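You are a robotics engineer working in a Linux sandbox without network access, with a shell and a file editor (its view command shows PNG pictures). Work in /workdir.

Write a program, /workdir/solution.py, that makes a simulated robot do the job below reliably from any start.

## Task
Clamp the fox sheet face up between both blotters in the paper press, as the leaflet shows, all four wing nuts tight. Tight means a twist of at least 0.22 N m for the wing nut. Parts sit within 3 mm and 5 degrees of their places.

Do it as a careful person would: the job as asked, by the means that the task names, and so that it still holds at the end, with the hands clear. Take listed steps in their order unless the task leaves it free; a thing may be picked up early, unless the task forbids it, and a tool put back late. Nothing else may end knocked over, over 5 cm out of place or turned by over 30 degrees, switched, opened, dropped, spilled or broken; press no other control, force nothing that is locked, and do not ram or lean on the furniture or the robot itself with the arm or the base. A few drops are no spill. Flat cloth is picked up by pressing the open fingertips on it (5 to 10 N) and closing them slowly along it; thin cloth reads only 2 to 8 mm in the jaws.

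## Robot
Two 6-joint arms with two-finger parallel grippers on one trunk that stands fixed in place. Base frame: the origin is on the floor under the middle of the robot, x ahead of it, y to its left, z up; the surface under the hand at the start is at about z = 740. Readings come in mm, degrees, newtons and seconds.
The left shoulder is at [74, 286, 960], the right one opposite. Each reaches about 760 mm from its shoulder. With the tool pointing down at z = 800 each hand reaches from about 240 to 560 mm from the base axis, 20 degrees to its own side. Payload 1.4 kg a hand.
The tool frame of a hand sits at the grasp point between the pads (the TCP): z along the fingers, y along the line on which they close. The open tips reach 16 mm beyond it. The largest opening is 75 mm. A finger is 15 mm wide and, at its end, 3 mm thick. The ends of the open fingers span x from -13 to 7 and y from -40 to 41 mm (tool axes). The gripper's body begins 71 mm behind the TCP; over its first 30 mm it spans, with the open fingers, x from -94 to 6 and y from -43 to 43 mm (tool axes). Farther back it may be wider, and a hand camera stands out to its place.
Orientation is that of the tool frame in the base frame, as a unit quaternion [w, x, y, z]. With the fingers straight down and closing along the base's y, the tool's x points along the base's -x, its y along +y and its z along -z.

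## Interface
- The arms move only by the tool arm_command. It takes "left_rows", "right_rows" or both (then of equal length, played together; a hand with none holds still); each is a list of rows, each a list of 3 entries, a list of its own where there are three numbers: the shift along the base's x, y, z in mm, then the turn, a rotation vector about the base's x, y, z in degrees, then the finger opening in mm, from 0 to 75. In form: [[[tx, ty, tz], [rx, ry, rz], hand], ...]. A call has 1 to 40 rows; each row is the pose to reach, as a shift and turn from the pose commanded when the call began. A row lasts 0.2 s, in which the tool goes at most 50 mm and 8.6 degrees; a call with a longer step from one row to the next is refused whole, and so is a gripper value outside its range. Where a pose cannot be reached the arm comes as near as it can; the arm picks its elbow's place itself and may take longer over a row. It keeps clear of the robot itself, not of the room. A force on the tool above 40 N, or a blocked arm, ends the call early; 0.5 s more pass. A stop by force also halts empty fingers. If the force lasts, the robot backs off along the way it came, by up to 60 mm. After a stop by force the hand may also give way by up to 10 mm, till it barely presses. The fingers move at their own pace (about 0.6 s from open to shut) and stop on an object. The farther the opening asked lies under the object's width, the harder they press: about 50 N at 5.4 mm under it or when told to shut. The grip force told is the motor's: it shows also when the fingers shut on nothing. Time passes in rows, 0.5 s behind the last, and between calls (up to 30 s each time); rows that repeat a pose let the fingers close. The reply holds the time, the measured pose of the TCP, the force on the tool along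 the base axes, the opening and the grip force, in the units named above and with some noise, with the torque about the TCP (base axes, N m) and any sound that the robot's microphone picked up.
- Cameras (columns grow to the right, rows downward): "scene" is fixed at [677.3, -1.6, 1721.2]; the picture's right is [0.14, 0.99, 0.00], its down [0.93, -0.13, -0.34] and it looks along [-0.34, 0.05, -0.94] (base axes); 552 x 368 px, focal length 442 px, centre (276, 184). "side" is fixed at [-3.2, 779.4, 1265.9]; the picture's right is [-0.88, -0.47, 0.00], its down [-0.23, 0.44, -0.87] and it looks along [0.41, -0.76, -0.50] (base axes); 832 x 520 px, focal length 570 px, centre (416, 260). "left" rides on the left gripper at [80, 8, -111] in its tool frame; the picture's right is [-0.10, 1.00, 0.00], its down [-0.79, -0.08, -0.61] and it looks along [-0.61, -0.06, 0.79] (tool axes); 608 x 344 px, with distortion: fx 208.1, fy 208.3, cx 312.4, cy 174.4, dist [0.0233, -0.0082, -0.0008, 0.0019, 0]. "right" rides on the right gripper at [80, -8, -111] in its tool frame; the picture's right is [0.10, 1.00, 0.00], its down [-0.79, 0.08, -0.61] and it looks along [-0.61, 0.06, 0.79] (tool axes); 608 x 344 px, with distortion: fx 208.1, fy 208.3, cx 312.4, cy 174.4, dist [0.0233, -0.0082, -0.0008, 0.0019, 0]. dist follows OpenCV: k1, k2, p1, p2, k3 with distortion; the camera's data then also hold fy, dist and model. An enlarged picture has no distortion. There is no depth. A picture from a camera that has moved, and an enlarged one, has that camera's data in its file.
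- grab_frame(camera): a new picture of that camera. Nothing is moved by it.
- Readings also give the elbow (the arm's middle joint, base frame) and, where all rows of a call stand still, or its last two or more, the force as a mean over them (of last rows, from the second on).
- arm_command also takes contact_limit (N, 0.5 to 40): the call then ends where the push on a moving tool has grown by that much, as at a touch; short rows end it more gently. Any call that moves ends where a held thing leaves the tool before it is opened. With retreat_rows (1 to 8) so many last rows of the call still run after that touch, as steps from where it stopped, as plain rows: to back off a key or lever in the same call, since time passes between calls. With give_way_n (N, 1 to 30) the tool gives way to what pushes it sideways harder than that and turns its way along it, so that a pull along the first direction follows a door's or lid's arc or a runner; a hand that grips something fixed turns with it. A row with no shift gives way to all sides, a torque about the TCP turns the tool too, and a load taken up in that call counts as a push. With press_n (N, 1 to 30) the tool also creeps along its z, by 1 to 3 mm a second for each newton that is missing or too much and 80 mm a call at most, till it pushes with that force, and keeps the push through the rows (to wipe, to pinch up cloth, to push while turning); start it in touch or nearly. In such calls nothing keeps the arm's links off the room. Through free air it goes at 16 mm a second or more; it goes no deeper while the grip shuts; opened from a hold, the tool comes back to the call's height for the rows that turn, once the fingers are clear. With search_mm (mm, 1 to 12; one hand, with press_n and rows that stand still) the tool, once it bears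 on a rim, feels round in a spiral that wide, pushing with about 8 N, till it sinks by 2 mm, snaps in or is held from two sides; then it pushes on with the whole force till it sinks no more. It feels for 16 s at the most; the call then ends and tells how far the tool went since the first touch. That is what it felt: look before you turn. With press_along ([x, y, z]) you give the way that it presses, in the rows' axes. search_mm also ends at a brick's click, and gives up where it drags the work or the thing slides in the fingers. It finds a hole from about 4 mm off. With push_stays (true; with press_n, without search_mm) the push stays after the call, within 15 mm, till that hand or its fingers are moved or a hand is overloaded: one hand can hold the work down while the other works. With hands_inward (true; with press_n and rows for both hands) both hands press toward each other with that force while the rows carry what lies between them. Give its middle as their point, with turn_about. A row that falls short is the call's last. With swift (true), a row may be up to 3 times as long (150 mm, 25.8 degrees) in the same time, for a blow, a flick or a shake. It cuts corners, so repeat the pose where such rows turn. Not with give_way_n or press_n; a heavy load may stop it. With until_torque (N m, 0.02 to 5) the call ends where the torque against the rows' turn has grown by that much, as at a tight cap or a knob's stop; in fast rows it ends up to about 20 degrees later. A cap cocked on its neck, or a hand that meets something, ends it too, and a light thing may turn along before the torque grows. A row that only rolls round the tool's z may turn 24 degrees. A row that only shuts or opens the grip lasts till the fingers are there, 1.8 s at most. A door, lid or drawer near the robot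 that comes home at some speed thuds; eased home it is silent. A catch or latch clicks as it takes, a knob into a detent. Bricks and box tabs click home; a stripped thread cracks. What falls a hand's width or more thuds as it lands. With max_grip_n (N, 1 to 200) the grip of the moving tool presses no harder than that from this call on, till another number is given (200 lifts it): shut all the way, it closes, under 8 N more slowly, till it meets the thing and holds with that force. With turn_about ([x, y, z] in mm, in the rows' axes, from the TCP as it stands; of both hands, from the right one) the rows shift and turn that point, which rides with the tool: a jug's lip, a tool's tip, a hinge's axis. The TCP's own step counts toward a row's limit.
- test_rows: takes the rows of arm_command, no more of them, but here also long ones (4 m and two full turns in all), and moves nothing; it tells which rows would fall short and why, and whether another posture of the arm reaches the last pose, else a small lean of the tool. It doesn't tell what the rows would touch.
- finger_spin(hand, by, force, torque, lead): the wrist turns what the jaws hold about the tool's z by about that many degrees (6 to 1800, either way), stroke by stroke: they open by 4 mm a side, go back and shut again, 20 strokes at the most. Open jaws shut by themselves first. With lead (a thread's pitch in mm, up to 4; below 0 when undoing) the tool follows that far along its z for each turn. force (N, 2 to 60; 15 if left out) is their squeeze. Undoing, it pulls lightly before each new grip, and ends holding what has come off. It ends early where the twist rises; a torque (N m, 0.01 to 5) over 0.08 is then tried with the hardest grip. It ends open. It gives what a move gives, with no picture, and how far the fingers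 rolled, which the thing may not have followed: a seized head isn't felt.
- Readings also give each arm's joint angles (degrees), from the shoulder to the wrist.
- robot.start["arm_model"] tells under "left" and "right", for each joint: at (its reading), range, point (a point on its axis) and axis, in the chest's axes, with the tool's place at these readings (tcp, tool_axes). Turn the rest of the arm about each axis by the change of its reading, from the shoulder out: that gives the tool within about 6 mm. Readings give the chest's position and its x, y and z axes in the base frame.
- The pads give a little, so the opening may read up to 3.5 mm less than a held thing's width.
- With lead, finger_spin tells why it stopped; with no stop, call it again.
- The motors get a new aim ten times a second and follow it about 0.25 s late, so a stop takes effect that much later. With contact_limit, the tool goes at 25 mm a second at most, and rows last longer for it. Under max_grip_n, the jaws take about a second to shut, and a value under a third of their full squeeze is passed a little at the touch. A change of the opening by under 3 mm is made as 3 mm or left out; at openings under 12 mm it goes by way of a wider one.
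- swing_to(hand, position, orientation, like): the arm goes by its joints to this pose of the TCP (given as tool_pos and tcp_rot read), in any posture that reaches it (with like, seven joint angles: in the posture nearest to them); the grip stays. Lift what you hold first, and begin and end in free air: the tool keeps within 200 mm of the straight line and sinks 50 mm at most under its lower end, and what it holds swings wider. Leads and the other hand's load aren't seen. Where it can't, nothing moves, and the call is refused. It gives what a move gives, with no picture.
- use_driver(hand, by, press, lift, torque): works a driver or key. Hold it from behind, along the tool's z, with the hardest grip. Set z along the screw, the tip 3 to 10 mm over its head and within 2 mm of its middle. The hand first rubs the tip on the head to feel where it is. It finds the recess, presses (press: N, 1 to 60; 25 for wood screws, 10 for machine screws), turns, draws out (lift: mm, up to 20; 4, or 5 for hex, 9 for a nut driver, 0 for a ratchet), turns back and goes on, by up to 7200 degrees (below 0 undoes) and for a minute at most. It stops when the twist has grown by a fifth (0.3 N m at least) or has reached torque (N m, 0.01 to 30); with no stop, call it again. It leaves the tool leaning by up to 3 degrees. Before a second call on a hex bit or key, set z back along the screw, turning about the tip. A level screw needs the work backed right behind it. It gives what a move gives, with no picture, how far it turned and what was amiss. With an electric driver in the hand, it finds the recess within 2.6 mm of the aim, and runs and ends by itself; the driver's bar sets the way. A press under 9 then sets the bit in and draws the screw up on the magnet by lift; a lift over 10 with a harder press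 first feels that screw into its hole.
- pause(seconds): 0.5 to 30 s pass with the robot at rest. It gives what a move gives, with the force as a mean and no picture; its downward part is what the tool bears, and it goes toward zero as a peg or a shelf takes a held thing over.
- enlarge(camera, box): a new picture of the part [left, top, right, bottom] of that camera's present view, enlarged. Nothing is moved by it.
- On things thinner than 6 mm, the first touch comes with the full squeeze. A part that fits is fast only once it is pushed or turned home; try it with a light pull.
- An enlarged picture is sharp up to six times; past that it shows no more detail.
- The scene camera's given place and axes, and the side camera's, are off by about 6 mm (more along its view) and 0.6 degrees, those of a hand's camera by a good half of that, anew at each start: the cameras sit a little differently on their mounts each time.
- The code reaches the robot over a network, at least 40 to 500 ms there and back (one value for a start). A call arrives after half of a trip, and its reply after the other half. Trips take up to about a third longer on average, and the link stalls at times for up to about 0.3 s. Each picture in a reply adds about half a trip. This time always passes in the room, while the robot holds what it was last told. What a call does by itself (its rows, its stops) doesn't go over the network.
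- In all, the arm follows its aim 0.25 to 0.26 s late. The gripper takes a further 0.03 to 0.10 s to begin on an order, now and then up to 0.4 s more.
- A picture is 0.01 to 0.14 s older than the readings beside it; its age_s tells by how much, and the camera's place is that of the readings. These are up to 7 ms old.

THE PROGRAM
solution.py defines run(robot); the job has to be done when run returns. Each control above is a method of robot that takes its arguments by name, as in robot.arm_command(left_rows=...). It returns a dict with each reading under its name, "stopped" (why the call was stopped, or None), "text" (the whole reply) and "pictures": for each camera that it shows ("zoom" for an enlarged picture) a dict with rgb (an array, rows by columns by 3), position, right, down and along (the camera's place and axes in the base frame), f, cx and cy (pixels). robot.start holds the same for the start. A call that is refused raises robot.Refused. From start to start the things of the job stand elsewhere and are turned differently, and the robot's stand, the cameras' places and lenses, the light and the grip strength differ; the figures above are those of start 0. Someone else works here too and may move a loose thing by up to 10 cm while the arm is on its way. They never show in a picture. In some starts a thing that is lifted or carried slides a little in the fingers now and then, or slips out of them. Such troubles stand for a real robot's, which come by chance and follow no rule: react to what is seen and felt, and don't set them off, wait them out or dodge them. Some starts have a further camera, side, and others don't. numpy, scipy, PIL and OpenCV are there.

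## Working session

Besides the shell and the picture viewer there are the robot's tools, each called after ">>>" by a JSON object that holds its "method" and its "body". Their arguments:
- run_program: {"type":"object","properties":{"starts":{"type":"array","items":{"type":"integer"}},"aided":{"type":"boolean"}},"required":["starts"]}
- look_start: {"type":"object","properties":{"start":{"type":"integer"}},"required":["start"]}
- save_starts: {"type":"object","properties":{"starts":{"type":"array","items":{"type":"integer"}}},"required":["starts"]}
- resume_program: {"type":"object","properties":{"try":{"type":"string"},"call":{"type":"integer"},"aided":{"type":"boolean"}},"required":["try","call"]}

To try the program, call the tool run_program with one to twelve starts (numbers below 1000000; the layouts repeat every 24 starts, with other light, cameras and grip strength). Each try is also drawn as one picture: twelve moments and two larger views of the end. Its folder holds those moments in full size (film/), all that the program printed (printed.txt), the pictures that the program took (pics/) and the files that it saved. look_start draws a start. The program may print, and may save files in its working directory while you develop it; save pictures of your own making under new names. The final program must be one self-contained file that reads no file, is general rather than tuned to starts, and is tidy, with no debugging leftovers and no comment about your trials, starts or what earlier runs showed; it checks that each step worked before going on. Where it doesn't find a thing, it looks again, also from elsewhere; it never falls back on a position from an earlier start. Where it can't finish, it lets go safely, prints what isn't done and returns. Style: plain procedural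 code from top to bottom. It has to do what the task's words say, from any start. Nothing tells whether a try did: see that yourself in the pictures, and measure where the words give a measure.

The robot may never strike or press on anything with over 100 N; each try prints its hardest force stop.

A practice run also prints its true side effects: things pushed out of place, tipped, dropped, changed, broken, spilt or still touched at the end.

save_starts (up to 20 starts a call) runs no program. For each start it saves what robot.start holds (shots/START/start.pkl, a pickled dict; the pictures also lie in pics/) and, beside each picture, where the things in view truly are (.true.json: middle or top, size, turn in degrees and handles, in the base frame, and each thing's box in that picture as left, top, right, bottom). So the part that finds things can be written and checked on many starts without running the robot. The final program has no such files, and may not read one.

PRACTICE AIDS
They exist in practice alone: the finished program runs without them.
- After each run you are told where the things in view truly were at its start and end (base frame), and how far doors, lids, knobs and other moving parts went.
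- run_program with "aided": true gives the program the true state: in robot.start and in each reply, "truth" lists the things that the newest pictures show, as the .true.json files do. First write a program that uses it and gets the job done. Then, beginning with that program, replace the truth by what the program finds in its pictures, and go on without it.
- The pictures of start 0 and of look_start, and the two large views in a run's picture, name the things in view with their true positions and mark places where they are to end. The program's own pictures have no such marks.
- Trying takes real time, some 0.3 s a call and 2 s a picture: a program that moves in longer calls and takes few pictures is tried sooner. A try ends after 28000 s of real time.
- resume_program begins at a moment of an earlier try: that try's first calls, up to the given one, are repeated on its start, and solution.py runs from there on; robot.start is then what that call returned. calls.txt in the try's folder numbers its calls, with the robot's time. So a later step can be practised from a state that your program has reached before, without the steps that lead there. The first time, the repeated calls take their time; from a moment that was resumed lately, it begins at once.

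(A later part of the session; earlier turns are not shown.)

```bash
cd /workdir && cat src/k_nuts.py src/l_moving.py
```

```text
# ---------------------------------------------------------------- wing nuts

PITCH, NUT_OPENING = 1.25, 56
# The nuts are first left this far over their washers, so that none of them tips the plate.
SLACK = 0.9
TIGHT_TORQUE = 0.36


def middle_yaw(arm, point):
    """The yaw of the hand over the point at which the wrist can turn equally far both ways."""
    outward = heading(point - arm.root)
    return outward - joints_for(arm, round_hub(point, outward))[0][5]


def spin_room(arm, seat, base=None):
    """The room to spare that the arm has for half-turn strokes at this stud."""
    outward, room = heading(stud_tip(seat, base) - arm.root), 99
    for turn in (0, 90, -90, 45, -45):
        T = on_stud(seat, outward + turn, SPIN_LEAN, base)
        room = min(room, joints_for(arm, shifted(T, 40 * Z))[1], joints_for(arm, T)[1])
        if room < 0 or room_for(arm, T, NUT_OPENING, ["stud", "part", "base", "plate", "handle"], lift=40) < 0:
            return -1
    return room


def spinners(seat):
    """The arms that can turn a nut on this stud, the one with the most room first."""
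    rated = [(spin_room(arm, seat), arm) for arm in job.arms]
    return [arm for room, arm in sorted(rated, key=lambda r: -r[0]) if room > 0]


def round_hub(bottom, yaw):
    """The tool pose with the fingers round the hub of a nut whose underside is at this point."""
    return tips_round(bottom + 6 * Z, pointing_down(yaw, SPIN_LEAN), bottom[2] + 3)


def swing(arm, T, axis, degrees, speed=25, **options):
    """Takes the tool from T round the upright line through the point axis."""
    poses = [turned(T, axis, Z, a) for a in np.linspace(0, degrees, int(abs(degrees) / 12) + 2)[1:]]
    return glide(arm, *poses, speed=speed, **options)


def see_nut(arm, seat, foot, gap, yaws):
    """Measures a nut on its stud: the middle of the washer's top, the gap between them and the wings' heading."""
    view = hand_view(arm, [foot - 8 * Z, foot + 30 * Z], 28)
    nut, found = locate(view, NUT, [flat(*foot + gap * Z, yaw) for yaw in yaws], 12, [10, 10, 0.02, 0.02, 0.02, 8])
    own = SimpleNamespace(**{**vars(view), "screens": view.screens + [apply(nut, piece) for piece in NUT.body]})
    under = flat(*nut[:2, 3], foot[2] - 4)
    away = unit((foot - view.T[:3, 3]) * [1, 1, 0])
    rim = make_kind(WASHER.body, darkness, dark_inside, 1)
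    washer, washer_fit = best_fit(own, rim, [shifted(under, d * away) for d in (0, 3, -3, 6, -6)], 3,
                                  [5, 5, 0.02, 0.02, 0.02, 0.02], 0.7)
    show("washer", own, washer[:3, 3] - foot, washer_fit)  # DEV
    foot, sight = apply(washer, 4 * Z), nut[:3, 3] - view.T[:3, 3]
    gap = nut[2, 3] - foot[2] + sight[2] * ((foot - nut[:3, 3]) @ away) / (sight @ away)
    nut, found = best_fit(view, NUT, [pose(nut[:3, :3], foot + gap * Z)], 1.5, [0.1, 0.1, 3, 0.02, 0.02, 5])
    show("nut", view, nut[2, 3] - foot[2], heading(nut[:3, 0]), found)  # DEV
    if found < 0.2 or washer_fit < 0.35 or not -3 < nut[2, 3] - foot[2] < 11:
        raise Trouble("a nut does not stand on its stud as it should")
    gap = max(0, nut[2, 3] - foot[2])
    seat.nut.T = flat(*stud_tip(seat) + (gap - bare_length(seat)) * Z, heading(nut[:3, 0]))
    return foot, gap, heading(nut[:3, 0])


def check_studs():
    """Looks with the fixed camera whether a washer or a nut has stayed on a stud or has left it."""
    for seat in job.seats:
        tip = stud_tip(seat)
        view = scene_view(tip, 40)
        rings = np.array([circle(tip + 10 * Z, radius, 48)[0] for radius in (11, 13, 15, 17)])
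        brass = brassy(sample(view.image, project(view, rings))).reshape(8, -1).mean(0).max()
        show("census", view, seat.index, brass)  # DEV
        if not seat.washer and washer_is_on(view, seat, tip):
            seat.washer = new_part(WASHER, washer_place(seat, tip), "on")
            job.washers.append(seat.washer)
        elif seat.washer and not seat.nut and brass > 0.25:
            seat.nut = new_part(NUT, flat(*tip - 3 * Z), "on")
            job.nuts.append(seat.nut)
        elif seat.nut and not seat.down and brass < 0.1:
            seat.nut.state, seat.nut = "loose", None


def start_nut(arm, seat):
    """Sets the held nut on the stud, gives it half a turn and tries with a light pull that the thread has taken."""
    yaw = middle_yaw(arm, stud_tip(seat)) + 90
    for tip in touch_downs(arm, seat, yaw):
        checked(swing(arm, holding_over(arm, tip, yaw, -9), tip, -180, 18))
        checked(glide(arm, holding_over(arm, tip, yaw - 180, 7), speed=4))
        log("pull", gap_over(arm, tip), arm.force)  # DEV
        if gap_over(arm, tip)[2] < 2.5 and arm.force[2] < -2.5:
            break
        checked(glide(arm, holding_over(arm, tip, yaw - 180, 12), speed=4))
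        checked(swing(arm, holding_over(arm, tip, yaw - 180, 12), tip, 180))
    checked(send(arm, [forward(arm, arm.q)]))
    seat.nut = arm.held
    let_go(arm, NUT_OPENING, "on")


def wings_at(arm, foot, wings):
    """The yaw that lines the fingers up with the wings, and how far the wrist can turn on from there."""
    middle = middle_yaw(arm, foot)
    ahead = 18 + wrap(wings - middle - 18, 180)
    return middle + ahead, ahead + 108


def come_to_nut(arm, seat):
    """Brings the open fingers to a nut on its stud and measures it."""
    foot = stud_tip(seat) - bare_length(seat) * Z
    gap, wings = seat.nut.T[2, 3] - foot[2], heading(seat.nut.T[:3, 0])
    if np.linalg.norm(tool_pose(arm)[:3, 3] - foot) > 45:
        travel(arm, shifted(round_hub(foot + gap * Z, wings_at(arm, foot, wings)[0]), 26 * Z), NUT_OPENING)
    return see_nut(arm, seat, foot, gap, wings + np.arange(0, 180, 15))


def shut_round(arm, T, width):
    """Shuts the fingers at T on a hub or a stud; goes higher where they meet the washer and lower where they miss."""
    opening = arm.opening
    for _ in range(4):
        settle(arm, T, 1.5, 3)
        gap = fingers(arm, 0)
        log("hub", between(T, tool_pose(arm))[:3], gap)  # DEV
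        if width - 4 < gap < width + 2:
            return T
        fingers(arm, opening)
        T = shifted(T, (tool_pose(arm)[2, 3] - T[2, 3] + (3 if gap > width else -3)) * Z)
        checked(glide(arm, T, speed=5))
    raise Trouble("the fingers did not close on a nut or a stud as they should")


def take_hub(arm, bottom, yaw):
    """Turns the open fingers round the stud to the yaw and shuts them on the nut's hub."""
    T, here, outward = round_hub(bottom, yaw), tool_pose(arm), heading(bottom - arm.root)
    start = outward + wrap(heading(-here[:3, 0]) - outward)
    height = (here[2, 3] - T[2, 3]) * (here[2, 3] - T[2, 3] > 8)
    if abs(yaw - start) > 3:
        checked(swing(arm, shifted(round_hub(bottom, start), height * Z), bottom, yaw - start))
    if height:
        checked(glide(arm, T, speed=10))
    return shut_round(arm, T, 16)


def turn_nut(arm, bottom, wings, degrees, torque, speed):
    """Turns a nut in strokes by the degrees or up to the torque; tells whether the torque stopped it."""
    while degrees > 20:
        yaw, travel_left = wings_at(arm, bottom, wings)
        stroke = min(degrees, 180, travel_left)
        reply = swing(arm, take_hub(arm, bottom, yaw), bottom, -stroke, speed, until_torque=torque)
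        log("stroke", stroke, wrap(yaw - heading(-tool_pose(arm)[:3, 0]) - 90) + 90, arm.torque[2], arm.gap, reply["stopped"])  # DEV
        fingers(arm, NUT_OPENING)
        if reply["stopped"]:
            regain(arm)
            return True
        bottom, wings, degrees = bottom - stroke * PITCH / 360 * Z, yaw - stroke + 1, degrees - stroke
    return False


def run_down(arm, seat):
    """Turns a started nut down until it is close over its washer."""
    for _ in range(5):
        foot, gap, wings = come_to_nut(arm, seat)
        degrees = (gap - SLACK) / PITCH * 360
        seat.down = degrees < 90
        if seat.down:
            break
        turn_nut(arm, foot + gap * Z, wings, min(degrees, 1260), 0.2, 25)
    checked(rise(arm, 35))
    if not seat.down:
        raise Trouble("a nut does not run down")


def tighten(arm, seat):
    """Turns a nut by half a turn at the most; tells whether it got tight and how far it went."""
    foot, gap, wings = come_to_nut(arm, seat)
    tight = turn_nut(arm, foot + gap * Z, wings, 180, TIGHT_TORQUE, 7.5)
    went = (wings - see_nut(arm, seat, foot, gap, wings + np.arange(0, 180, 15))[2] + 10) % 180 - 10
    log("TIGHTEN", seat.index, gap, tight, went)  # DEV
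    checked(rise(arm, 35))
    return tight, went


# ---------------------------------------------------------------- moving things to where the arms can work

# The larger this is, in square mm, the later the towed press swings in behind its stud.
SWING_LAG = 36000


def see_press(guesses, reach):
    """Measures with the fixed camera where the closed press stands, which is near one of the guessed bases."""
    plates = [base @ inv(job.base) @ job.plate.T for base in guesses]
    view = scene_view([apply(T, corners(PRESS)) for T in plates], reach + 15)
    T, found = best_fit(view, PLATE, nudged(best_overlaps(view, PLATE, plates, reach)[0]), 5, [30, 30, 0.02, 0.02, 0.02, 5], 0.8)
    show("press", view, between(plates[0], T), found)  # DEV
    if found < 0.45:
        raise Trouble("the press is not where it was")
    press_is_at(levelled(levelled(T, job.plate.T[2, 3]) @ inv(job.plate.T) @ job.base, BASE_Z))


def leading_seat(shift):
    return max(job.seats, key=lambda seat: stud_tip(seat) @ shift)


def towed(shift):
    """Where the base ends when its leading stud is drawn along by the shift: it swings in behind that stud."""
    seat, base = leading_seat(shift), job.base
    for _ in range(5):
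        tip = stud_tip(seat, base)
        swing_in = np.degrees(np.cross(tip - base[:3, 3], shift / 5)[2] / SWING_LAG)
        base = shifted(turned(base, tip, Z, swing_in), shift / 5)
    return base


def off_path(target, points):
    """How far the points lie from the ground that the press may sweep on its way to the target."""
    way = between(job.base, target)
    return np.min([box_distance(twisted(job.base, share * way * [1, 1, 1, 1, 1, turn]), (*PRESS, 200), points)
                   for share in np.linspace(0, 1, 10) for turn in (0.3, 1.5)], axis=0)


def within_one_reach(base, spare):
    seats = sorted(job.seats, key=lambda seat: -stud_tip(seat, base)[0])
    return any(all(spin_room(arm, seat, base) > spare for seat in seats) for arm in job.arms)


def working_place():
    """The nearest place for the press where one hand can turn all four nuts."""
    if within_one_reach(job.base, 6 if job.home is None else 2) and over_board(job.base[:3, 3], -22):
        return job.base
    rack = apply(job.rack, along_sides(corners((50, 70)), 6)[0])
    shifts = sorted(itertools.product(range(-200, 41, 10), range(-105, 361, 15), [0]), key=lambda d: np.hypot(1.2 * d[0], d[1]))
    bases = [towed(np.array(shift, float)) for shift in shifts if np.hypot(*shift[:2]) > 24]
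    for inset, spare in ((72, 15), (58, 12), (45, 9), (40, 7), (32, 5)):
        for base in bases:
            if (over_board(base[:3, 3], -inset) and within_one_reach(base, spare)
                    and off_path(base, rack).min() > min(10, off_path(job.base, rack).min() - 3)):
                return base
    raise Trouble("there is no place where a hand reaches all four studs")


def haul(arm, way, weight=0.0):
    """Slides the gripped press along the twist, bearing this weight, and lets go; tells how far the hand came.

    The pull that this takes is learnt from how far the soft arm falls short or runs ahead.
    """
    start, length, share = tool_pose(arm), np.linalg.norm(way[:2]) + 0.01, 0.0
    pull = 2 * unit(way[:3])
    for _ in range(int(length / 20) + 10):
        step = 30 if (1 - share) * length > 50 else 15
        goal = twisted(start, way * min(share + step / length, 1))
        goal[2, 3] = tool_pose(arm)[2, 3]
        arm.burden = -pull - weight * Z
        checked(glide(arm, goal, speed=6))
        share = between(start, tool_pose(arm))[:2] @ way[:2] / length ** 2
        log("haul", share * length, pull[:2], between(goal, tool_pose(arm)), arm.force)  # DEV
        if (1 - share) * length < 3 or arm.adrift:
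            break
        short = between(tool_pose(arm), goal)[:3] * [1, 1, 0]
        pull = pull + (0.09 if short @ pull > 0 else 0.16) * short
        pull = pull * min(1, 16 / np.linalg.norm(pull))
    arm.burden = 0 * Z
    checked(send(arm, joint_rows(arm, [arm.q], 8)))
    come = between(start, tool_pose(arm)) * [1, 1, 0, 0, 0, 1]
    let_go(arm, NUT_OPENING, "laid")
    checked(rise(arm, 45))
    park(arm)
    return come


def take_stud(arm, seat, yaw):
    if seat.nut:
        foot, gap, wings = come_to_nut(arm, seat)
        return take_hub(arm, foot + gap * Z, wings_at(arm, foot, wings)[0])

    def round_stud(tip):
        return tips_round(tip - 4 * Z, pointing_down(yaw, SPIN_LEAN), tip[2] - 0.75 * bare_length(seat))

    tip = stud_tip(seat)
    travel(arm, shifted(round_stud(tip), 22 * Z), 36)
    tip = find_stud(hand_view(arm, [tip, tip - 20 * Z], 26), seat, tip, 18)
    checked(glide(arm, shifted(round_stud(tip), 14 * Z), round_stud(tip), speed=8))
    return shut_round(arm, round_stud(tip), 8)


def tow_press(target):
    """Draws the press along by a stud, so that nothing rubs on the sheets, which are not clamped yet."""
    seat = leading_seat(between(job.base, target)[:3])
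    shift, options = stud_tip(seat, target) - stud_tip(seat), []
    for arm, turn in itertools.product(job.arms, range(-80, 81, 20)):
        yaw = heading(stud_tip(seat) - arm.root) + turn
        T = on_stud(seat, yaw, SPIN_LEAN)
        room = min(room_for(arm, T, NUT_OPENING, names_at(seat)), joints_for(arm, shifted(T, shift + 40 * Z))[1], 12)
        options.append((room - abs(turn) / 100, arm, yaw))
    room, arm, yaw = max(options, key=lambda o: o[0])
    if room < 0:
        raise Trouble("no hand can draw the press to where it is wanted")
    log("TOW", arm.name, seat.index, shift, between(job.base, target), room)  # DEV
    job.home = job.base if job.home is None else job.home
    take_stud(arm, seat, yaw)
    guess = towed(haul(arm, np.r_[shift, 0, 0, 0])[:3])
    see_press([turned(guess, stud_tip(seat, guess), Z, a) for a in (0, 4, -4, 8, -8, 12, -12, 16, -16)], 16)
    rel("blotter", "press plate")  # DEV


def plan_slide(target):
    """The arm and the grip on the handle with which the press can be slid to the target."""
    options, skip = [], ["handle", "plate", "stud", "base"] + [name_of(part) for part in press_parts()]
    for arm, (grip, lean) in itertools.product(job.arms, handle_grips()):
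        ends = [job.plate.T @ grip, target @ inv(job.base) @ job.plate.T @ grip]
        room = room_along(arm, ends + [shifted(T, 45 * Z) for T in ends])
        if (room > 1 and posture_ok(arm, ends[0], HANDLE_OPENING, 1, skip[:2])
                and posture_ok(arm, ends[1], HANDLE_OPENING, 5, skip)):
            options.append((min(room, 24) - abs(lean) / 4, arm, grip))
    if not options:
        raise Trouble("no hand can slide the press to where it is wanted")
    return max(options, key=lambda o: o[0])[1:]


def slide_press(target):
    """Slides the clamped press by its handle, with a part of its weight taken off the board."""
    arm, grip = plan_slide(target)
    log("SLIDE", arm.name, grip[:3, 2], between(job.base, target))  # DEV
    plate = job.plate.T
    take_handle(arm, grip)
    come = haul(arm, between(job.base, target), 4)
    job.plate.T = plate
    see_press(swivelled(twisted(job.base, come), (0, 4, -4)), 20)
    rel("blotter", "press plate")  # DEV


def setting_down(kind, hold, R, spot):
    """The tool pose, turned as R, in which the held part or the fingers just touch the spot."""
    T = pose(R, spot - R @ apply(hold, kind.middle))
    lowest = np.vstack([apply(T @ hold, np.vstack(kind.body)), apply(T, TIP_CORNERS)])[:, 2].min()
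    return shifted(T, (spot[2] - lowest) * Z)


def righting_lean(hold, wanted=0):
    """The lean in which the hand holds the part most nearly at the wanted tilt, and by how much it misses that."""
    miss, lean = min((abs(tilt_of(pose(pointing_down(0, lean), 0 * Z) @ hold) - wanted), lean) for lean in range(-28, 45, 3))
    return lean, miss


def free_spots(part, near, target):
    """Places on the board with room for the fingers and off the press's way; roomy ones near the point come first."""
    grid = itertools.product(np.arange(30 - BOARD[0], 120, 20), np.arange(30 - BOARD[1], BOARD[1] - 29, 20), [0])
    spots = apply(job.board, list(grid))
    room = clearances(np.c_[spots + 8 * Z, np.zeros(len(spots))][:, None], ["table", "board", name_of(part)]).min(0)
    cost = np.linalg.norm(spots - near, axis=1) - np.minimum(room, 60) - 25 * over_board(spots, -45)
    free = (room > 42) & (off_path(target, spots) > 52)
    return spots[free][np.argsort(cost[free])]


def ways_to_take(part, righting, original=None):
    """Arm, grip (turn and lean) and the lean for setting down, for the proper grips on a part; the best first.

    A nut that has tipped beyond its side is righted in steps, from one way of resting to the next.
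    """
    options, tilt = [], tilt_of(part.T)
    wanted, allowed = (0, 35) if tilt < 105 else (85, 12) if tilt < 150 else (118, 12)
    skews = (0, 10, -10, 20, -20) if part.kind is WASHER and not lies_flat(part) else (0,)
    for arm, lean in itertools.product(job.arms, range(-25, 45, 6)):
        for turn, askew in itertools.product([best_grip(arm, part, lean)[1]] if lies_flat(part) else (0, 180), skews):
            T = grip_pose(part, turn + askew, lean)
            later, miss = righting_lean(inv(T) @ part.T, wanted) if righting else (lean, 0)
            room = room_for(arm, T, grip_size(part)[1], [name_of(original or part)]) if miss < allowed else 0
            if room > 0:
                rating = min(room, 8) - miss / 2 - (abs(lean - 8) + abs(later - 8)) / 12 - abs(askew) / 2 + whim()
                options.append((rating, arm, (turn + askew, lean), later))
    return [option[1:] for option in sorted(options, key=lambda o: -o[0])]


def ways_to_pinch(part):
    """The same for any way at all to get the fingertips round a part that is hemmed in."""
    options = []
    for arm, grip in itertools.product(job.arms, itertools.product(range(0, 360, 15), range(-24, 45, 11), (0, 5, -5))):
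        turn, lean, back = grip
        room = room_for(arm, grip_pose(part, *grip), grip_size(part, turn)[1], [name_of(part)])
        if room > 0:
            rating = min(room, 5) - abs(back) / 3 - abs(lean - 8) / 12 - abs(wrap(turn, 90)) / 30 + whim()
            options.append((rating, arm, grip, lean))
    return [option[1:] for option in sorted(options, key=lambda o: -o[0])]


def plan_setting_down(arm, part, hold, lean, takers, target):
    """The tool pose that sets the part on a free spot: upright for one of the takers, else ready for righting.

    A nut is held poorly by its wing tips, so it is not carried far that way.
    """
    near = np.mean([hand.root * [1, 1, 0] + [330, 0, BOARD_Z] for hand in [arm] + takers[:1]], axis=0)
    if part.kind is NUT and not lies_flat(part):
        near, takers = (3 * part.T[:3, 3] + near) / 4, takers and job.arms
    for spot in free_spots(part, near, target)[:40]:
        for turn in (0, 30, -30, 60, -60, 90, -90):
            T = setting_down(part.kind, hold, pointing_down(heading(spot - arm.root) + turn, lean), spot)
            if room_for(arm, T, grip_size(part)[1], [name_of(part)]) < 3:
                continue
            laid = SimpleNamespace(kind=part.kind, T=T @ hold)
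            if tilt_of(laid.T) > 40:
                if ways_to_take(laid, True, part):
                    return T
                continue
            laid.T = levelled(laid.T, spot[2] - underside(part.kind))
            if not takers or any(best_grip(taker, laid, SPIN_LEAN, part)[0] > 4 for taker in takers):
                return T
    return None


def set_down(arm, T):
    part = arm.held
    travel(arm, shifted(T, 35 * Z))
    settle(arm, shifted(T, 35 * Z), 3, 2)
    try:
        bear_down(arm, T, 2)
    except Slip:
        print("A part shifted in the fingers as it was set down.")
    let_go(arm, min(75, max(arm.gap, grip_size(part)[0]) + 16))
    checked(rise(arm, 40))
    look_at(arm, part, 14)


def moves_for(parts, takers):
    """Parts, each with ways to take it and with the hands that should reach it afterwards; the most useful first."""
    for righting, wanted in ((True, takers), (True, []), (False, [])):
        for part in parts:
            if (wanted is takers or not lies_flat(part)) and whim() < 4:
                yield part, ways_to_take(part, righting), wanted
    for part in parts:
        yield part, ways_to_pinch(part), []


def move_small(parts, takers, target):
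    """Brings one of the washers or nuts to a free spot off the press's way, if it can be upright and to a taker."""
    for part, ways, wanted in moves_for(parts, takers):
        for arm, grip, later in ways[:12]:
            T = plan_setting_down(arm, part, inv(grip_pose(part, *grip)) @ part.T, later, wanted, target)
            if T is not None:
                log("MOVE", arm.name, part.T[:3, 3], tilt_of(part.T), grip, later, T[:3, 3])  # DEV
                if pick_small(arm, part, *grip):
                    set_down(arm, T)
                return
    raise Trouble("no hand can move a loose part to a better place")
```

```bash
cd /workdir && cat src/m_steps.py src/d_shapes.py
```

```text
# ---------------------------------------------------------------- the steps of the job

def loose(parts):
    return [part for part in parts if part.state == "loose"]


def in_the_way(target):
    """The loose parts that the press would meet on its way to the target."""
    if np.linalg.norm(between(job.base, target)) < 1:
        return []
    return [part for part in loose(job.washers + job.nuts) if off_path(target, part.T[:3, 3]) < 16 + part.kind.half[0]]


def plan_washer(target):
    """The best way to bring a flat washer straight to a bare stud, or None; those in the press's way go first."""
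    options, first = [], [name_of(part) for part in in_the_way(target)]
    for arm, lean in itertools.product(job.arms, (SPIN_LEAN, 0, 22)):
        takes = [best_grip(arm, part, lean) + (part,) for part in loose(job.washers) if lies_flat(part)]
        puts = [best_approach(arm, seat, lean) + (seat,) for seat in job.seats if not seat.washer]
        for (take_room, turn, part), (put_room, yaw, seat) in itertools.product(takes, puts):
            if take_room > 0 and put_room > 3:
                rating = min(take_room, put_room, 8) - abs(lean - SPIN_LEAN) / 6 + 20 * (name_of(part) in first) + whim()
                options.append((rating, arm, part, turn, lean, seat, yaw))
    return max(options, key=lambda o: o[0])[1:] if options else None


def bring_press():
    """Looks afresh at the press's way to its working place; clears a part off that way, or else tows the press."""
    survey()
    target = working_place()
    if in_the_way(target):
        move_small(in_the_way(target), [], target)
    elif target is not job.base:
        tow_press(target)


def put_washers():
    for _ in range(20):
        bare = [seat for seat in job.seats if not seat.washer]
        if not bare:
            rel("blotter", "press plate", "spacer washer"); snapshot("washers")  # DEV
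            return
        if not loose(job.washers):
            raise Trouble("a washer was not found")
        target = working_place()
        option = plan_washer(target)
        takers = [arm for arm in job.arms if any(best_approach(arm, seat, SPIN_LEAN)[0] > 3 for seat in bare)]
        if option:
            arm, part, turn, lean, seat, yaw = option
            log("WASHER", arm.name, part.T[:3, 3], turn, lean, seat.index, yaw)  # DEV
            if pick_small(arm, part, turn, lean):
                fit_washer(arm, seat, yaw)
        elif target is job.base or takers and (in_the_way(target) or not all(map(lies_flat, loose(job.washers)))):
            first = [name_of(part) for part in in_the_way(target)]
            move_small(sorted(loose(job.washers), key=lambda w: (name_of(w) not in first, lies_flat(w))), takers, target)
        else:
            bring_press()
    raise Trouble("the washers are not all on")


def plan_nut():
    """The best way to bring a standing nut straight to a stud that has none, or None."""
    options = []
    for seat in job.seats:
        for arm in [] if seat.nut else spinners(seat):
            for part in filter(lies_flat, loose(job.nuts)):
                room, turn = best_grip(arm, part, SPIN_LEAN)
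                if room > 0:
                    rating = min(room, 6) + min(spin_room(arm, seat), 10) / 2 - part.T[1, 3] / 1000 + whim()
                    options.append((rating, arm, part, turn, seat))
    return max(options, key=lambda o: o[0])[1:] if options else None


def bring_nut(bare):
    """Starts a nut on a stud or, where none lies ready for that, moves one to where it can be taken to the bare one."""
    option = plan_nut()
    if option:
        arm, part, turn, seat = option
        log("NUT", arm.name, part.T[:3, 3], turn, seat.index)  # DEV
        if pick_small(arm, part, turn, SPIN_LEAN):
            start_nut(arm, seat)
    else:
        move_small(sorted(loose(job.nuts), key=lambda nut: -nut.T[1, 3] - 30 * whim()), spinners(bare), job.base)


def put_nuts():
    for _ in range(30):
        target = working_place()
        started = [seat for seat in job.seats if seat.nut and not seat.down]
        bare = [seat for seat in job.seats if not seat.nut]
        if target is not job.base:
            bring_press()
        elif started:
            arms = spinners(started[0])
            run_down(min(arms, key=lambda arm: np.linalg.norm(tool_pose(arm)[:3, 3] - stud_tip(started[0]))), started[0])
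            rel("blotter", "fox sheet"); snapshot("down%d" % sum(seat.down for seat in job.seats))  # DEV
        elif not bare:
            return
        elif not loose(job.nuts):
            raise Trouble("a nut was not found")
        else:
            bring_nut(bare[0])
    raise Trouble("the nuts are not all on")


def tighten_nuts():
    """Goes round crosswise until none of the nuts gives any more at the full twist."""
    firm = 0
    for seat in job.seats * 9:
        arms = spinners(seat)
        if not arms:
            bring_press()
            continue
        tight, went = tighten(max(arms, key=lambda arm: arm.side), seat)
        firm = 0 if not tight else firm + 1 if went < 12 else 1
        rel("blotter", "press plate")  # DEV
        if firm == 4:
            snapshot("tight")  # DEV
            return
    raise Trouble("the nuts are not all tight")


def return_press():
    for shift, turn in ((5, 3), (8, 5), (20, 10)):
        way = between(job.base, job.base if job.home is None else job.home)
        if np.linalg.norm(way[:2]) < shift and abs(way[5]) < turn:
            return
        slide_press(job.home)
    raise Trouble("the press is not back at its place")


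def calibrate_arms():
    for arm in job.arms:
        if not arm.calibrated:
            calibrate(arm)
    snapshot("cal")  # DEV


# ---------------------------------------------------------------- recovery

def put_away(arm):
    """Sets a held washer or nut down on a free spot."""
    part = arm.held
    checked(rise(arm, 35))
    T = plan_setting_down(arm, part, arm.hold, righting_lean(arm.hold)[0], [], job.base)
    if T is None:
        raise Trouble("there is no free spot for the part in the hand")
    set_down(arm, T)


def on_a_stud(part, T):
    """Whether the part is a nut that is so low over a stud that its thread may have taken."""
    return part.kind is NUT and any(np.linalg.norm(T[:3, 3] - stud_tip(seat) + 8 * Z) < 14 for seat in job.seats)


def make_safe(arm):
    """Relaxes the arm, sets down what it holds, except a sheet, and takes the hand clear."""
    part = arm.held
    arm.burden = arm.burden * Z * (not job.closed)
    note(job.robot.pause(seconds=1))
    if arm.adrift:
        regain(arm)
    send(arm, joint_rows(arm, [against_friction(arm, arm.q, arm.q)], 8))
    if any(part is sheet for sheet in job.sheets):
        checked(rise(arm, 30))
        return
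    if part is job.plate and arm.gap > 12 and not job.closed:
        put_plate_back(arm)
    elif part and part is not job.plate and arm.gap > 2 and not on_a_stud(part, tool_pose(arm) @ arm.hold):
        put_away(arm)
    release(arm)


def release(arm):
    """Opens the hand where it is and takes it up where it is near anything."""
    arm.burden = 0 * Z
    let_go(arm, max(arm.opening, arm.gap + 20))
    if job.closed:
        job.plate.T, job.plate.state = plate_place(), "laid"
    if clearance(arm_balls(arm, arm.q, arm.opening)) < 25:
        rise(arm, 40)


def lower_load(arm):
    """Lowers what the hand holds until it is just over whatever is beneath."""
    for _ in range(4):
        glide(arm, shifted(tool_pose(arm), -max(0, clearance(tool_balls(tool_pose(arm), arm.opening, arm.load))) * Z), speed=8)


def withdraw(arm):
    """Lets go safely of anything that the hand still holds and folds the arm away."""
    for action in (make_safe, lower_load, release):
        try:
            if arm.held or arm.opening < 10:
                action(arm)
        except (Trouble, job.robot.Refused) as trouble:
            print("While letting go: %s." % trouble)
    try:
        park(arm)
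    except (Trouble, job.robot.Refused) as trouble:
        print("The %s arm is not folded away: %s." % (arm.name, trouble))


def progress():
    return job.stacked + job.closed + sum(bool(seat.washer) + bool(seat.nut) + seat.down for seat in job.seats)


def whim():
    """A random amount for rating a choice; it grows with the setbacks since the last progress, so other ways get tried."""
    return 2.5 * job.setbacks * job.chance.random() if job.setbacks and progress() <= job.reached else 0.0


def attempt(step):
    """Runs a step; after trouble it makes the hands safe, looks round anew and goes on with the step."""
    job.setbacks, job.reached = 0, progress()
    while True:
        try:
            if job.troubled:
                for arm in job.arms:
                    make_safe(arm)
                survey()
                job.troubled = False
            return step()
        except (Trouble, job.robot.Refused) as trouble:
            log("TROUBLE", step.__name__, repr(trouble)); snapshot("trouble%d" % job.calls)  # DEV
            job.setbacks = 1 if progress() > job.reached else job.setbacks + 1
            job.troubled, job.reached = True, max(job.reached, progress())
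            if job.setbacks == 12:
                raise Trouble(str(trouble))


def start_job(robot):
    job.robot = robot
    job.robot = Spy(robot)  # DEV
    job.arms = [make_arm("left"), make_arm("right")]
    note(robot.start)
    job.scene_pose = camera_pose(robot.start["pictures"]["scene"])
    job.sheets, job.plate = [new_part(kind, None, "racked") for kind, _, _ in SLOTS], new_part(PLATE, None)
    job.washers, job.nuts, job.seats = [], [], new_seats()
    job.base = job.home = None
    job.setbacks, job.chance = 0, np.random.default_rng(0)
    job.stacked, job.surveyed, job.closed, job.troubled = 0, False, False, False


STEPS = [(survey, "finding the parts"), (calibrate_arms, "calibrating the arms"), (stack_sheets, "laying the sheets"),
         (lay_plate, "laying the plate"), (survey, "finding the washers and nuts"),
         (put_washers, "putting on the washers"), (put_nuts, "putting on the nuts"),
         (tighten_nuts, "tightening the nuts"), (return_press, "sliding the press back to its place")]


def do_steps(steps):
    for i, (step, _) in enumerate(steps):
        try:
            attempt(step)
        except Trouble as trouble:
            print("Not done: %s (%s)." % (", ".join(name for _, name in steps[i:]), trouble))
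            return False
    return True


def run(robot):
    start_job(robot)
    if do_steps(STEPS):
        print("The press is loaded and its four nuts are tight.")
    for arm in job.arms:
        withdraw(arm)
# ---------------------------------------------------------------- shapes

def corners(half, z=0.0):
    a, b = half[:2]
    return np.array([[a, b, z], [-a, b, z], [-a, -b, z], [a, -b, z]], float)


def along_sides(points, count, closed=True):
    """Points on the sides of a polygon and the directions of these sides."""
    starts, ends = (points, np.roll(points, -1, 0)) if closed else (points[:-1], points[1:])
    share = ((np.arange(count) + 0.5) / count)[:, None]
    P = starts[:, None] + (ends - starts)[:, None] * share
    return P.reshape(-1, 3), np.repeat(unit(ends - starts), count, 0)


def circle(centre, radius, count):
    angles = np.arange(count) * 2 * np.pi / count
    outward = np.c_[np.cos(angles), np.sin(angles), 0 * angles]
    return centre + radius * outward, np.cross(Z, outward)


def cylinder(radius, low, high):
    return np.vstack([circle(z * Z, radius, 32)[0] for z in (low, high)])


def block(half, low, high):
    return np.vstack([corners(half, low), corners(half, high)])


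def picture_plane(eye, P, middle):
    """P as seen from the eye, in mm across the line of sight to the middle; anticlockwise stays so."""
    back = unit(eye - middle)
    across = unit(np.cross([0.6, 0.8, 0] if abs(back[2]) > 0.7 else Z, back))
    Q = (P - eye) @ np.c_[across, np.cross(back, across), back]
    return Q[:, :2] * np.linalg.norm(eye - middle) / np.maximum(-Q[:, 2:], 1)


def rim_of(points):
    return cv2.convexHull(points.astype("f4"), returnPoints=False)[:, 0]


def uncovered(eye, P, parts, margin):
    """Which of the points lie outside the outlines of the convex parts."""
    free, spots = np.ones(len(P), bool), picture_plane(eye, P, P.mean(0))
    for part in parts:
        rim = picture_plane(eye, part, P.mean(0))
        rim = rim[rim_of(rim)]
        side = unit(np.roll(rim, -1, 0) - rim)
        free &= ((spots[:, None] - rim) * np.c_[side[:, 1], -side[:, 0]]).sum(2).max(1) > margin
    return free


def silhouette(eye, parts, step):
    """Points and directions on the outline of a body made of convex parts."""
    points, directions = [], []
    for i, part in enumerate(parts):
        rim = part[rim_of(picture_plane(eye, part, part.mean(0)))]
        sides = np.roll(rim, -1, 0) - rim
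        ends = np.cumsum(np.linalg.norm(sides, axis=1))
        marks = np.arange(step / 2, ends[-1], step)
        side = np.searchsorted(ends, marks)
        D = unit(sides[side])
        P = rim[side] + sides[side] - D * (ends[side] - marks)[:, None]
        free = uncovered(eye, P, parts[:i] + parts[i + 1:], step / 3)
        points.append(P[free])
        directions.append(D[free])
    return np.vstack(points), np.vstack(directions)


def make_kind(body, likeness, rule, step, marks=()):
    """A kind of part: convex pieces, the look of its outline, and edges marked on its top."""
    points = np.vstack(body)
    return SimpleNamespace(body=body, likeness=likeness, rule=rule, step=step, marks=marks,
                           middle=(points.max(0) + points.min(0)) / 2, half=np.ptp(points, axis=0) / 2)


WING = np.array([[x, y, z] for y in (-1.8, 1.8) for x, z in
                 ((5.9, 2.3), (13.2, 4.4), (19.8, 12.6), (17.3, 20.2), (11.6, 20.2), (6.1, 10.1))])
NUT = make_kind([cylinder(7.9, 0, 10.3), WING, WING * [-1, 1, 1]], brassy, brass_inside, 1.2,
                [circle(10.3 * Z, 4.35, 20) + (dark_inside,)])
WASHER = make_kind([cylinder(11, -4, 4)], darkness, grey_inside, 1.5, [circle(4 * Z, 4.4, 20) + (any_edge,)])
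PLATE = make_kind([block(PRESS, 0, PLATE_THICK), block(HANDLE, PLATE_THICK, HANDLE_TOP)], woody, any_edge, 8,
                  [circle(stud + PLATE_THICK * Z, 5, 12) + (dark_inside,) for stud in STUDS])
BASE = make_kind([block(PRESS, -17, 0)], woody, None, 8, [along_sides(corners(OUTLINE), 30) + (dark_line,)])
RIMMED_BASE = make_kind(BASE.body, woody, any_edge, 8, BASE.marks)
BLOTTER = make_kind([block((83, 62), -1, 1)], bluish, blue_inside, 5)
FOX = make_kind([block((74, 52.5), -0.3, 0.3)], None, any_edge, 5)


def edges_of(kind, eye):
    """The edges (points, directions, rule) that a part shows to an eye given in its own axes."""
    edges = [silhouette(eye, kind.body, kind.step) + (kind.rule,)] if kind.rule else []
    for P, D, rule in kind.marks:
        if unit(eye - P[0])[2] > 0.3:
            free = uncovered(eye, P, kind.body[1:], kind.step / 3)
            edges.append((P[free], D[free], rule))
    return edges


# ---------------------------------------------------------------- fitting shapes to pictures

def outward(view, T, P, D):
    """The pixels of the points P, which run anticlockwise along D as seen, and their outward normals."""
    pixels = project(view, apply(T, P))
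    tangent = unit(project(view, apply(T, P + 0.1 * D)) - pixels)
    return pixels, np.c_[-tangent[:, 1], tangent[:, 0]]


def find_edges(view, T, P, D, rule, span):
    """Seeks edges up to span pixels across the projected points: their places, normals and strengths."""
    pixels, normal = outward(view, T, P, D)
    steps = np.arange(-int(2 * span) - 5, int(2 * span) + 6) / 2
    spots = (pixels[:, None, None] + steps[:, None, None] * normal[:, None, None]
             + np.array([[-1.5], [0], [1.5]]) * (normal[:, ::-1] * [1, -1])[:, None, None])
    profile = sample(view.image, spots).mean(2)
    score, steps = rule(profile[:, :-8], profile[:, 4:-4], profile[:, 8:]), steps[4:-4]
    peaks = score[:, 1:-1] * (score[:, 1:-1] >= np.maximum(score[:, :-2], score[:, 2:]))
    best, each = np.argmax(peaks * (1 - 0.6 * (steps[1:-1] / span) ** 2), 1), np.arange(len(P))
    a, b, c = (score[each, best + i] for i in range(3))
    offset = steps[best + 1] + 0.25 * np.clip((a - c) / (a - 2 * b + c - 1e-9), -1, 1)
    if rule is not dark_line:
        across = profile[each[:, None], best[:, None] + np.arange(11)]
        change = across[:, -1:] - across[:, :1]
        mix = ((across - across[:, :1]) * change).sum(2) / ((change ** 2).sum(2) + 1)
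        offset = steps[best + 1] + (5.5 - np.clip(mix, 0, 1).sum(1)) / 2
    return pixels + offset[:, None] * normal, normal, ramp(peaks[each, best], 0.025, 0.1)


def fit(view, T, shape, spread, spans, prior=None):
    """Moves the pose T until the shape's edges lie on those in the view.

    The shape is a kind of part or a list of edges; spread tells how far the pose may leave
    the prior. Returns the pose and the share of the visible edge points that were found.
    """
    prior, stiffness = T if prior is None else prior, 1 / np.square(spread)
    for span in spans:
        seen, total = [], 0
        for P, D, rule in shape if isinstance(shape, list) else edges_of(shape, apply(inv(T), view.T[:3, 3])):
            total += len(P)
            if len(P):
                shown = in_sight(view, apply(T, P)) & uncovered(view.T[:3, 3], apply(T, P), view.screens, 0.5)
                if shown.any():
                    seen.append((P[shown],) + find_edges(view, T, P[shown], D[shown], rule, span))
        if not seen:
            return T, 0.0
        P, spots, normal, strength = (np.concatenate(column) for column in zip(*seen))

        def misses(U):
            return ((project(view, apply(U, P)) - spots) * normal).sum(1)

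        for step in range(6):
            miss = misses(T)
            J = np.array([misses(twisted(T, 0.01 * e)) - miss for e in np.eye(6)]).T / 0.01
            scale = max(0.8, 0.7 * span * 0.6 ** step)
            weight = strength / (1 + (miss / scale) ** 2) ** 2 / max(1, scale) ** 2
            T = twisted(T, -np.linalg.solve(J.T @ (J * weight[:, None]) + np.diag(stiffness),
                                            J.T @ (weight * miss) + between(prior, T) * stiffness))
    slack = max(1.5, 0.25 * pixels_per_mm(view, T))
    job.last_fit = view, spots, strength, strength * (np.abs(misses(T)) < slack)  # DEV
    return T, float(np.sum(strength * (np.abs(misses(T)) < slack)) / max(len(P), 0.4 * total))


def pixels_per_mm(view, T):
    return view.f / max(50, apply(inv(view.T), T[:3, 3])[2])


def best_overlaps(view, kind, guesses, reach):
    """The guesses, each moved level by up to reach mm to where it covers the most likeness; best first."""
    scale = pixels_per_mm(view, guesses[0])
    step = max(1.0, reach * scale / 15)
    shifts = np.stack(np.meshgrid(*[np.arange(-15, 16) * step] * 2), -1).reshape(-1, 1, 2)
    likeness = cv2.GaussianBlur(kind.likeness(view.image).astype("f4"), (0, 0), 0.6 * step)
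    depth, rated = max(1.3 * step, kind.step * scale * 0.7), []
    for T in guesses:
        pixels, normal = outward(view, T, *silhouette(apply(inv(T), view.T[:3, 3]), kind.body, 2 * kind.step))
        inner, outer = (sample(likeness, pixels + side * depth * normal + shifts) for side in (-1, 1))
        score = np.clip(inner - outer, -0.4, 0.4).mean(1)
        spot = project(view, T[:3, 3]) + shifts[score.argmax(), 0]
        rated.append((score.max(), pose(T[:3, :3], back_project(view, spot, T[2, 3]))))
    return [T for score, T in sorted(rated, key=lambda r: -r[0])]


def best_fit(view, kind, guesses, reach, spread, enough=0.85):
    """The best of the fits that begin at the guesses and seek edges up to reach mm away."""
    first = max(4, min(22, reach * pixels_per_mm(view, guesses[0])))
    spans = [first, 0.6 * first + 1, 0.3 * first + 1.5, 3, 2]
    best = (guesses[0], -1.0)
    for T in guesses:
        best = max(best, fit(view, T, kind, spread, spans), key=lambda result: result[1])
        if best[1] > enough:
            break
    fit(view, best[0], kind, spread, [2])  # DEV
    return best


def locate(view, kind, guesses, reach, spread, tries=3):
    """The pose of a part that lies within reach mm of one of the guesses, and how well it fits."""
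    return best_fit(view, kind, best_overlaps(view, kind, guesses, reach)[:tries], 1 + reach / 6, spread)


def nudged(T):
    return [T @ flat(x, y, 0) for x, y in ((0, 0), (4, 0), (-4, 0), (0, 4), (0, -4))]


def swivelled(T, angles):
    return [pose(rot(Z, a) @ T[:3, :3], T[:3, 3]) for a in angles]
```

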